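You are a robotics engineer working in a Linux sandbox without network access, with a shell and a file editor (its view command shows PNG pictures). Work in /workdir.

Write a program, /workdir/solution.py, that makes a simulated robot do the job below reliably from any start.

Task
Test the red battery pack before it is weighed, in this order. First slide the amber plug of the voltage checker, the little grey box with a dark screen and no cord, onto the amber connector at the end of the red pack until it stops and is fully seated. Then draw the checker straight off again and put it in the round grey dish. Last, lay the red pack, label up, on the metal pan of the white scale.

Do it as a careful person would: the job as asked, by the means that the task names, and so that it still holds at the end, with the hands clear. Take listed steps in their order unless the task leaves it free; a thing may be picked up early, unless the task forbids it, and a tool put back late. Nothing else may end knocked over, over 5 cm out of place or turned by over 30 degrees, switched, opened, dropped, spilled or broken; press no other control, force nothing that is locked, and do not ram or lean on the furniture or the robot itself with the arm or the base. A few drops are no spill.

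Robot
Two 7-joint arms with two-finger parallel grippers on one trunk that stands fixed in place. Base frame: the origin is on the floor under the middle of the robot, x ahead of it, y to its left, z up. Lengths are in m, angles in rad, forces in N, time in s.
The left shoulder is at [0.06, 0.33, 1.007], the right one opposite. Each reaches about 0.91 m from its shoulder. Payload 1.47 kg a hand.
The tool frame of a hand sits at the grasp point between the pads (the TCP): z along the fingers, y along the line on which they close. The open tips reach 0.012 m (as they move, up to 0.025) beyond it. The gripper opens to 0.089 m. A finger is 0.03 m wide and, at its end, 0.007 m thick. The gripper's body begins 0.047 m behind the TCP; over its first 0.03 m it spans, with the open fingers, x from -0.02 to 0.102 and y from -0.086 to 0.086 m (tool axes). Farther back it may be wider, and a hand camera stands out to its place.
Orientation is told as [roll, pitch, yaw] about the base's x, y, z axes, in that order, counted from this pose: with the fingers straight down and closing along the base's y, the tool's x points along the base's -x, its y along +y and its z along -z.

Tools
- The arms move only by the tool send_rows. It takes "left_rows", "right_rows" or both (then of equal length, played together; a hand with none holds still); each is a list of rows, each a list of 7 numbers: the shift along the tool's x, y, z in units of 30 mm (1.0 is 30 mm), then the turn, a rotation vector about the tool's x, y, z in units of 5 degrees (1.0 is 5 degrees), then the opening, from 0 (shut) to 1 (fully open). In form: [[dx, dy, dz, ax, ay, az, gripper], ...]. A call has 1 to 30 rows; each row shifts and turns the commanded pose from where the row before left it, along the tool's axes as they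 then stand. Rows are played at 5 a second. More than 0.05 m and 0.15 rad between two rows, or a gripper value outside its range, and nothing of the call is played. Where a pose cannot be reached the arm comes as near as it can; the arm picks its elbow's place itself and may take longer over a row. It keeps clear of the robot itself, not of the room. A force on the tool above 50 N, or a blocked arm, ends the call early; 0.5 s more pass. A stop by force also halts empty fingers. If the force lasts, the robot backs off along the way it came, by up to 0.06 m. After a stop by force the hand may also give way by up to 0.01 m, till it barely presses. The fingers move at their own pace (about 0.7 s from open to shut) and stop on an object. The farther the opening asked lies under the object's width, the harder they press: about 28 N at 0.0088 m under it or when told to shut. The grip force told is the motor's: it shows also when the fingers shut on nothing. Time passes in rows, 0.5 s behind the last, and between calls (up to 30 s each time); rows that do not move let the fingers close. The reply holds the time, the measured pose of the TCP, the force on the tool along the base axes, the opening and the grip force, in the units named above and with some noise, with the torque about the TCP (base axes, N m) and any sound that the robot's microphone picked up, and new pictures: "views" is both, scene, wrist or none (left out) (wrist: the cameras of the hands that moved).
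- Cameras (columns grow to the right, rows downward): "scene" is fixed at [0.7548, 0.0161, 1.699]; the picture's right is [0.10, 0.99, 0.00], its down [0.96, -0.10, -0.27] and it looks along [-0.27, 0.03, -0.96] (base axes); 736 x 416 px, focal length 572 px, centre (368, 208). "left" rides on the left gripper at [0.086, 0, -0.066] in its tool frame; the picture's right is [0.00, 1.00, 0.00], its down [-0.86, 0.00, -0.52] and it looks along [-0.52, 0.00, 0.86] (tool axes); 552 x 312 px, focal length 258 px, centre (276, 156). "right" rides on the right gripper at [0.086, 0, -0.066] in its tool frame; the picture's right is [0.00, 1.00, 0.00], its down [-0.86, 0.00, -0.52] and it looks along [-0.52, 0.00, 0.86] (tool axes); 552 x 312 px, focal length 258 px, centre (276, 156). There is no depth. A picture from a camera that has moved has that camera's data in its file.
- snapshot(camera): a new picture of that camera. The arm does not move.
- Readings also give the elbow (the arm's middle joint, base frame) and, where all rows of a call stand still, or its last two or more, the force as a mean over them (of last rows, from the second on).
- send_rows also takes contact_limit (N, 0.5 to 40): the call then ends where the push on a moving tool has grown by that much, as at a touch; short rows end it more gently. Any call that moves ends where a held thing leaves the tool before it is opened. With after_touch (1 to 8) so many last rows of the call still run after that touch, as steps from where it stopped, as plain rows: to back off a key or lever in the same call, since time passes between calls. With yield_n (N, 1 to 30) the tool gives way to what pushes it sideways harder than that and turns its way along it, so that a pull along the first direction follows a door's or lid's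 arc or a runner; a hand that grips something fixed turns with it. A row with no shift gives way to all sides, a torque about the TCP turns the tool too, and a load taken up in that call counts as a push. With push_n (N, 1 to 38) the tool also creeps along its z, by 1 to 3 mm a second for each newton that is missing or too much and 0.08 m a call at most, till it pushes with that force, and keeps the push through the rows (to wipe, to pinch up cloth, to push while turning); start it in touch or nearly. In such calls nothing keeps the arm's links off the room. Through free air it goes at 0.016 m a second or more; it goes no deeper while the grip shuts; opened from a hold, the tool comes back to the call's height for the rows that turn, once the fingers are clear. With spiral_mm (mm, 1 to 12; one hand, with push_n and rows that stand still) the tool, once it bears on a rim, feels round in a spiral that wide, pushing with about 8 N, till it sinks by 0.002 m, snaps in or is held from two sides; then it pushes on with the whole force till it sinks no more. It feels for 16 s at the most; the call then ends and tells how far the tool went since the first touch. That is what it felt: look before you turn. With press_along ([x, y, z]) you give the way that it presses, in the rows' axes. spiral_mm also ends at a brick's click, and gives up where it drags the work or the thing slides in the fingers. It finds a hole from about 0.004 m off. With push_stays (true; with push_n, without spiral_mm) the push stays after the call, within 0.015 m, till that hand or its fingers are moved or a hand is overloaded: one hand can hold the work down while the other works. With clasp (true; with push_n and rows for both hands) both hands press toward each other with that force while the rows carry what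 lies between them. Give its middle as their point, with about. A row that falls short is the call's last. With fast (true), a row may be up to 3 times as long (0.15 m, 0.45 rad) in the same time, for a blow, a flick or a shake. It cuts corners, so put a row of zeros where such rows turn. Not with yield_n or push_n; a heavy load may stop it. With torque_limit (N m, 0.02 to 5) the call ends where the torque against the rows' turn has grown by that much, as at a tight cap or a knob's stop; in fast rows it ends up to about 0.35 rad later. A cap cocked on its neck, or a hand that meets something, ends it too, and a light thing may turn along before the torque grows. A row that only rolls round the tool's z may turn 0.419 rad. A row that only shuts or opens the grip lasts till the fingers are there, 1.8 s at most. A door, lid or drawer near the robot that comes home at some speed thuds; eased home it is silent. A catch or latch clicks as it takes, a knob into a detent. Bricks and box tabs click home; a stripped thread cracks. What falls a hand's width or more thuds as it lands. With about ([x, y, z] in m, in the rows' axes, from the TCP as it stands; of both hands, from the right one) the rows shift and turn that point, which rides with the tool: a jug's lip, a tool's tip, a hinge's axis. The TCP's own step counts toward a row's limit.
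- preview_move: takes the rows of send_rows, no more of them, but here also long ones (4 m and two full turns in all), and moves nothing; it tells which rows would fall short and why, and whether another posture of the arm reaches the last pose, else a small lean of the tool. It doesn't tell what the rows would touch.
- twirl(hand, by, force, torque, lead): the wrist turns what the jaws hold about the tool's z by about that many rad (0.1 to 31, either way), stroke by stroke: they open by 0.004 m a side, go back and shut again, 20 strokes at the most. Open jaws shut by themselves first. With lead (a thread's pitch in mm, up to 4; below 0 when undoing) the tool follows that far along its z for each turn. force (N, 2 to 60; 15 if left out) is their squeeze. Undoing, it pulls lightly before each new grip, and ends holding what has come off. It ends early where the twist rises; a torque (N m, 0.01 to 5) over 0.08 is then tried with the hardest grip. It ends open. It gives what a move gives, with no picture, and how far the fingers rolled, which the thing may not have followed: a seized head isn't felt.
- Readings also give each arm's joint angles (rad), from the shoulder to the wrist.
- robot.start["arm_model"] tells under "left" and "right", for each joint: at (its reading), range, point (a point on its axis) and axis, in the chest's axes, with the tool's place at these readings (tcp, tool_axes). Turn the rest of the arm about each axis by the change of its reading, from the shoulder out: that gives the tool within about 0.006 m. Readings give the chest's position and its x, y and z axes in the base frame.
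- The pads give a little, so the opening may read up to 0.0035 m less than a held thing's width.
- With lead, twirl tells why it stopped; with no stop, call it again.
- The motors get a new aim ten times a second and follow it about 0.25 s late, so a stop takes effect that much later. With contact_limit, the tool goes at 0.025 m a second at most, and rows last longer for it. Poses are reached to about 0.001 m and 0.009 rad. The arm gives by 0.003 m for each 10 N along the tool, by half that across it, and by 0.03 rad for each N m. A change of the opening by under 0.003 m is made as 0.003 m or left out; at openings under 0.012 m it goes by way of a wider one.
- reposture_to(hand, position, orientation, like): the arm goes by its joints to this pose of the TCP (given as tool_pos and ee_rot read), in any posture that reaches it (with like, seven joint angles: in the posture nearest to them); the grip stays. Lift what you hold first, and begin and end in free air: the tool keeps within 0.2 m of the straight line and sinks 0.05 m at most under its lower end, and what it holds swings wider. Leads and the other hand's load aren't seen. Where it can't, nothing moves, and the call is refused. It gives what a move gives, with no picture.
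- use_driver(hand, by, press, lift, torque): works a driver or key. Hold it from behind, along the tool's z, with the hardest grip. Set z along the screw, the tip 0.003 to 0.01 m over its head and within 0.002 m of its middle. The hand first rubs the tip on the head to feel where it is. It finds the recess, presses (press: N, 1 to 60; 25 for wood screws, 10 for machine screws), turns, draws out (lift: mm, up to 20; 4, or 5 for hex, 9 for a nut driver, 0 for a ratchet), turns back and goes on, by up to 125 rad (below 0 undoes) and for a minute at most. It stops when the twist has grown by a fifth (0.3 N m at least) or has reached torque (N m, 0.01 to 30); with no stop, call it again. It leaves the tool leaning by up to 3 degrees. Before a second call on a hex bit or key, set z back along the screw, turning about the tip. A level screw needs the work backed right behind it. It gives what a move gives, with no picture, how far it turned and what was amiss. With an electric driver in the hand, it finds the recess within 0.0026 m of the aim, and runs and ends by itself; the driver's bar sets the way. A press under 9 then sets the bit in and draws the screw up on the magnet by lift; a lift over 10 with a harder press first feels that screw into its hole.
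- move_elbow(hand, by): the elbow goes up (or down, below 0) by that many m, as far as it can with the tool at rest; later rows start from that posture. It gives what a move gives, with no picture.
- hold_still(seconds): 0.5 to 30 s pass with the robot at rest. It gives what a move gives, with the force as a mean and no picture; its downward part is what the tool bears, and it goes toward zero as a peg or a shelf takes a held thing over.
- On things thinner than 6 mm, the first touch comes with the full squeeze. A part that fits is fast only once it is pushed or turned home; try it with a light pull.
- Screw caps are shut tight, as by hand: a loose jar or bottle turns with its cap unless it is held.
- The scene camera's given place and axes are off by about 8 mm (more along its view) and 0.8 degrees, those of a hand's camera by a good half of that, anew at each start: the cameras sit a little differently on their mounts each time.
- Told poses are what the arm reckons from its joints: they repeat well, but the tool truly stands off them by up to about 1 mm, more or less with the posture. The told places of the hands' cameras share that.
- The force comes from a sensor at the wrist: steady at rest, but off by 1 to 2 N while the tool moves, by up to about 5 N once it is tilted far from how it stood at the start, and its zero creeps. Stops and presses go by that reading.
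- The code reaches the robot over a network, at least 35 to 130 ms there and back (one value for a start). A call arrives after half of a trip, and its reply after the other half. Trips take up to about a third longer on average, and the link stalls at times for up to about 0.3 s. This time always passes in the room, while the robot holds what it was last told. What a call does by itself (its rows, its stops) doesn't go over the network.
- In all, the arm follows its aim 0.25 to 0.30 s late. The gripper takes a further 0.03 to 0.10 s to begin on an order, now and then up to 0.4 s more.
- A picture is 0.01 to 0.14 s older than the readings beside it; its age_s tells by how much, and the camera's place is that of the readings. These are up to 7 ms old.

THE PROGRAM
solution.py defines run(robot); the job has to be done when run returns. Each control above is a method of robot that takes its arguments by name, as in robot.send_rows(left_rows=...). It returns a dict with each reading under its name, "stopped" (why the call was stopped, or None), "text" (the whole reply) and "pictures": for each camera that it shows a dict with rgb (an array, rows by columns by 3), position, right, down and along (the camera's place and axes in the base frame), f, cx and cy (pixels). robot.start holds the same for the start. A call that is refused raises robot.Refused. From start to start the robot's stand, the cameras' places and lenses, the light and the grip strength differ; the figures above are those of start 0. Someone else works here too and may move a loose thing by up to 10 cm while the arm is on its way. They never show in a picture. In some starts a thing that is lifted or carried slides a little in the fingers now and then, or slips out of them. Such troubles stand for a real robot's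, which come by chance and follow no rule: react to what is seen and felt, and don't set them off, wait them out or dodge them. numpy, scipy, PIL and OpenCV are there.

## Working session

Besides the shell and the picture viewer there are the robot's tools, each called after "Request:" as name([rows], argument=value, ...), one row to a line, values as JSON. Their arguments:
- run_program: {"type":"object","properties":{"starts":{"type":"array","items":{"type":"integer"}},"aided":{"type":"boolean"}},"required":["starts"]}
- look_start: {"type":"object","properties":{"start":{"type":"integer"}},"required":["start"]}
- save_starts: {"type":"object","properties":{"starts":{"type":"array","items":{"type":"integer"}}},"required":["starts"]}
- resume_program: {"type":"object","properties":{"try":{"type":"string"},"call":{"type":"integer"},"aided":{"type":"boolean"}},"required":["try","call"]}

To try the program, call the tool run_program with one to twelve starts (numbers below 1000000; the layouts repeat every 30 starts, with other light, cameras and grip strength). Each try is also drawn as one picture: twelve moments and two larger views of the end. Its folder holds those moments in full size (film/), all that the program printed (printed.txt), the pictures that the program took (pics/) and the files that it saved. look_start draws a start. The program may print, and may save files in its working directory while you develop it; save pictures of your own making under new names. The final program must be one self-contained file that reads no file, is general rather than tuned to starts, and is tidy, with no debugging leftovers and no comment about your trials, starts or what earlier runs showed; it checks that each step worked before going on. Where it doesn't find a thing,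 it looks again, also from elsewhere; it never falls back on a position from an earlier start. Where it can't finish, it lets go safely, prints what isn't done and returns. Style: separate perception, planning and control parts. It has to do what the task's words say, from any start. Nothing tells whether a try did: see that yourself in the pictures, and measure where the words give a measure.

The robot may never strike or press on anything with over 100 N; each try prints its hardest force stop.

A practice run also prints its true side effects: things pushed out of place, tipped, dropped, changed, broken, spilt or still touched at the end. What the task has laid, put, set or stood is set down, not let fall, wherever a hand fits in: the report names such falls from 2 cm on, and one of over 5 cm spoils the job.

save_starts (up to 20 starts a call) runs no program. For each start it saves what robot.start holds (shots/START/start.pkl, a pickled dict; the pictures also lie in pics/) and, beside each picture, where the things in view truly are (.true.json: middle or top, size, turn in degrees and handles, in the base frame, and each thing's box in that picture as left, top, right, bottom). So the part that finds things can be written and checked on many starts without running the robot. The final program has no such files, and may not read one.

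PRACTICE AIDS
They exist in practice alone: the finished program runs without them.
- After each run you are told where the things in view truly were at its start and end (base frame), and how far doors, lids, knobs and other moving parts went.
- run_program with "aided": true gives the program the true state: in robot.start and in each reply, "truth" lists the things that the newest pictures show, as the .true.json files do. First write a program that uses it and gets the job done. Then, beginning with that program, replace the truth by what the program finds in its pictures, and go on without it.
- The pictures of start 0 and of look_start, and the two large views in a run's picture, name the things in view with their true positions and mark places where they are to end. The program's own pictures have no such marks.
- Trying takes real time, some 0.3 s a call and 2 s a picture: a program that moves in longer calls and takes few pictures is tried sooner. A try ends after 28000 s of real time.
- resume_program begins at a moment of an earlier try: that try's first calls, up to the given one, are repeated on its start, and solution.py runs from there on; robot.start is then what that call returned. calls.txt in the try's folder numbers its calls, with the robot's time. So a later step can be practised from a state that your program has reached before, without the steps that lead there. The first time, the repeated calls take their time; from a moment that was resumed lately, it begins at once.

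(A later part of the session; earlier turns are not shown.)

View /workdir/v/chk1.png

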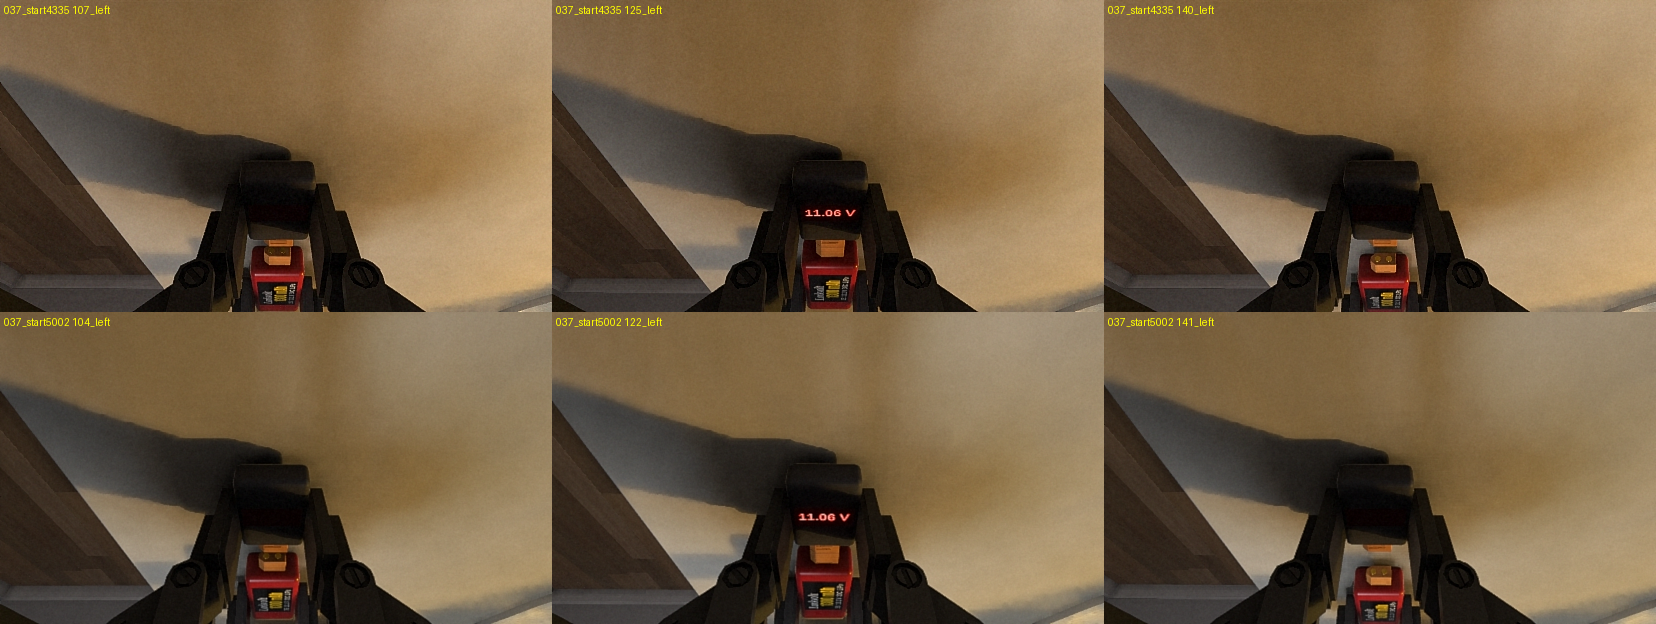

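View /workdir/v/chk2.png

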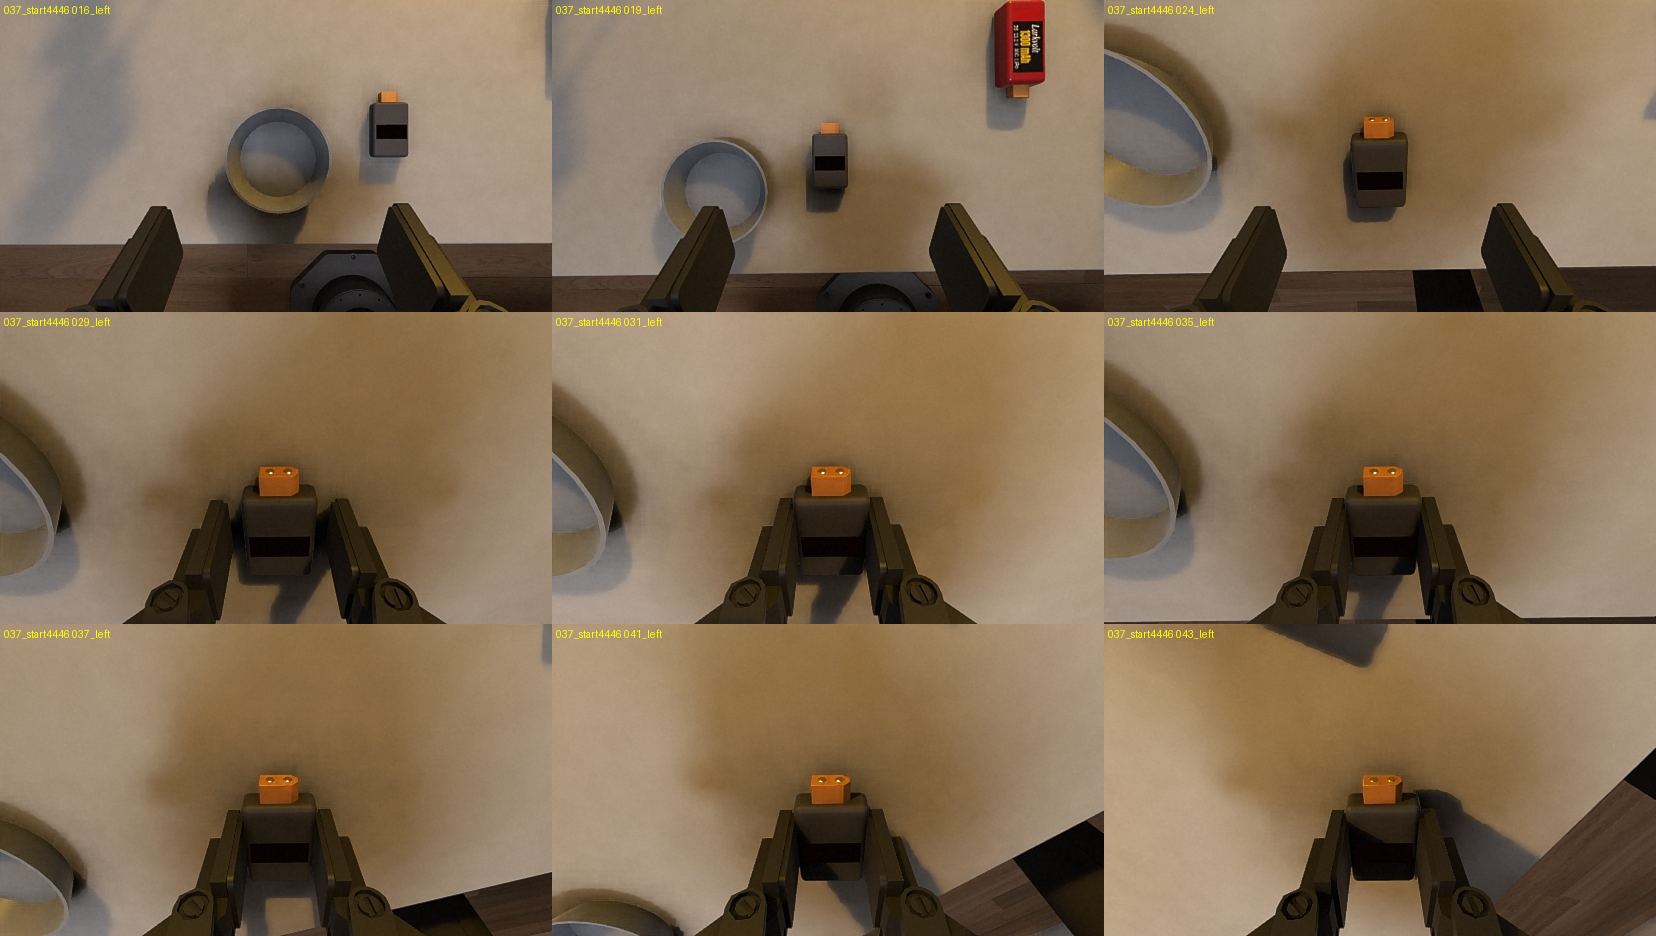

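View /workdir/v/chk3.png

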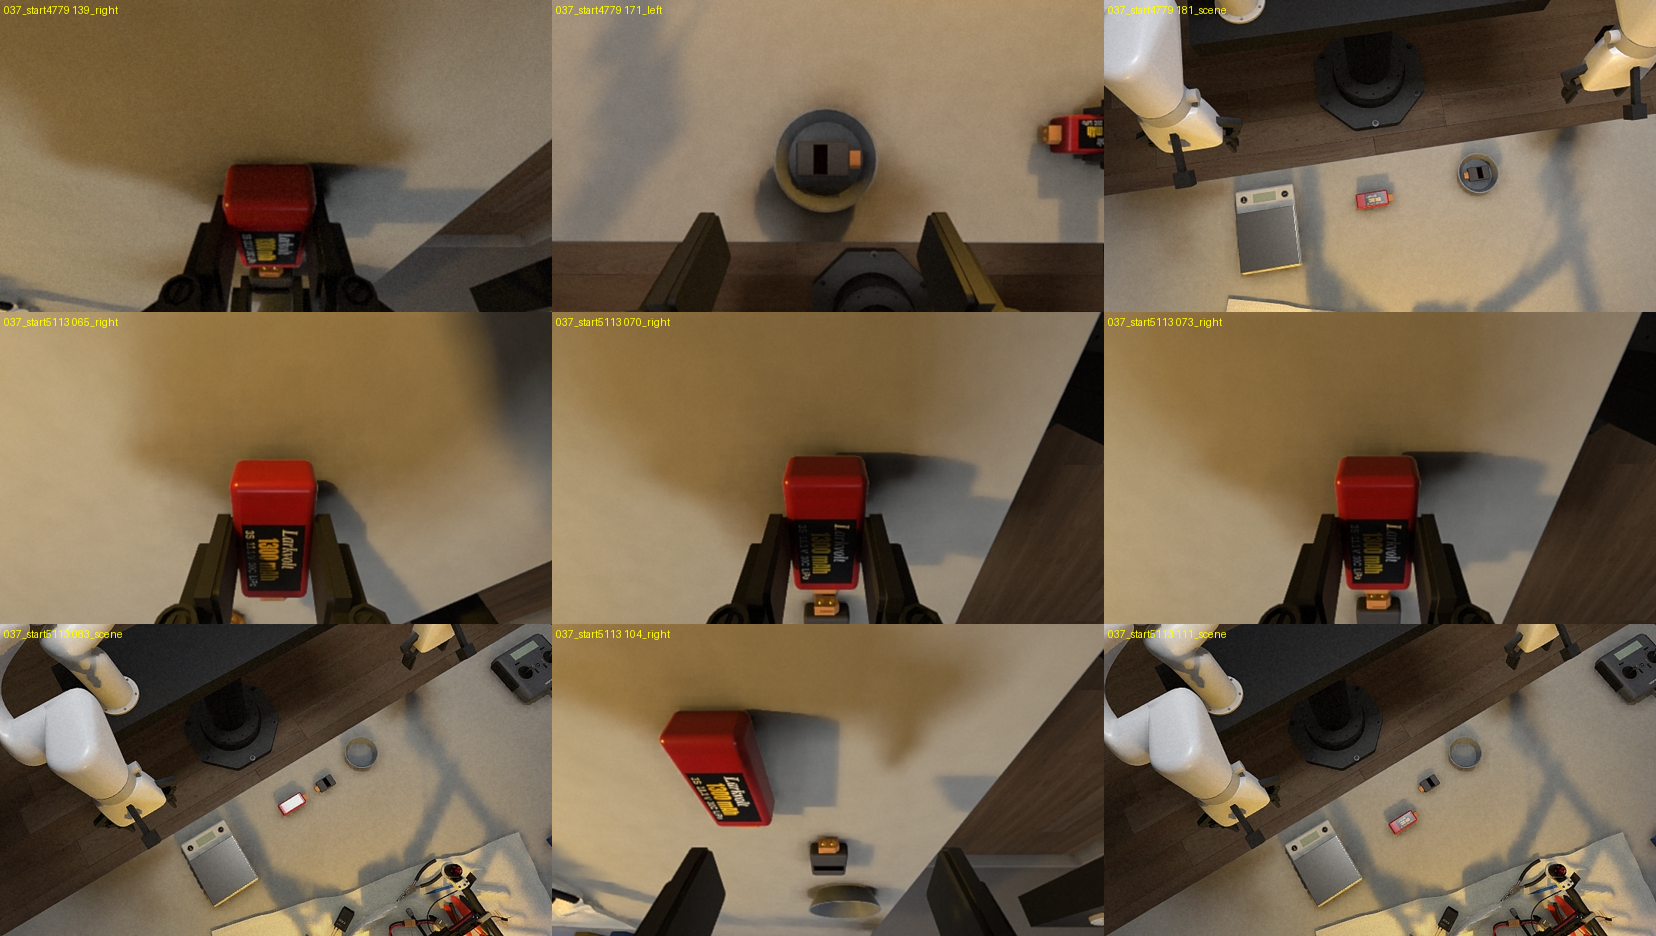

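```bash
cd /workdir && cmp solution.py src/final_v5.py && cmp solution.py runs/037_start5335/solution.py && echo identical; grep -nE "open\(|truth|pickle|np\.load|imread|imwrite|\.save\(" solution.py
```

```text
identical
```

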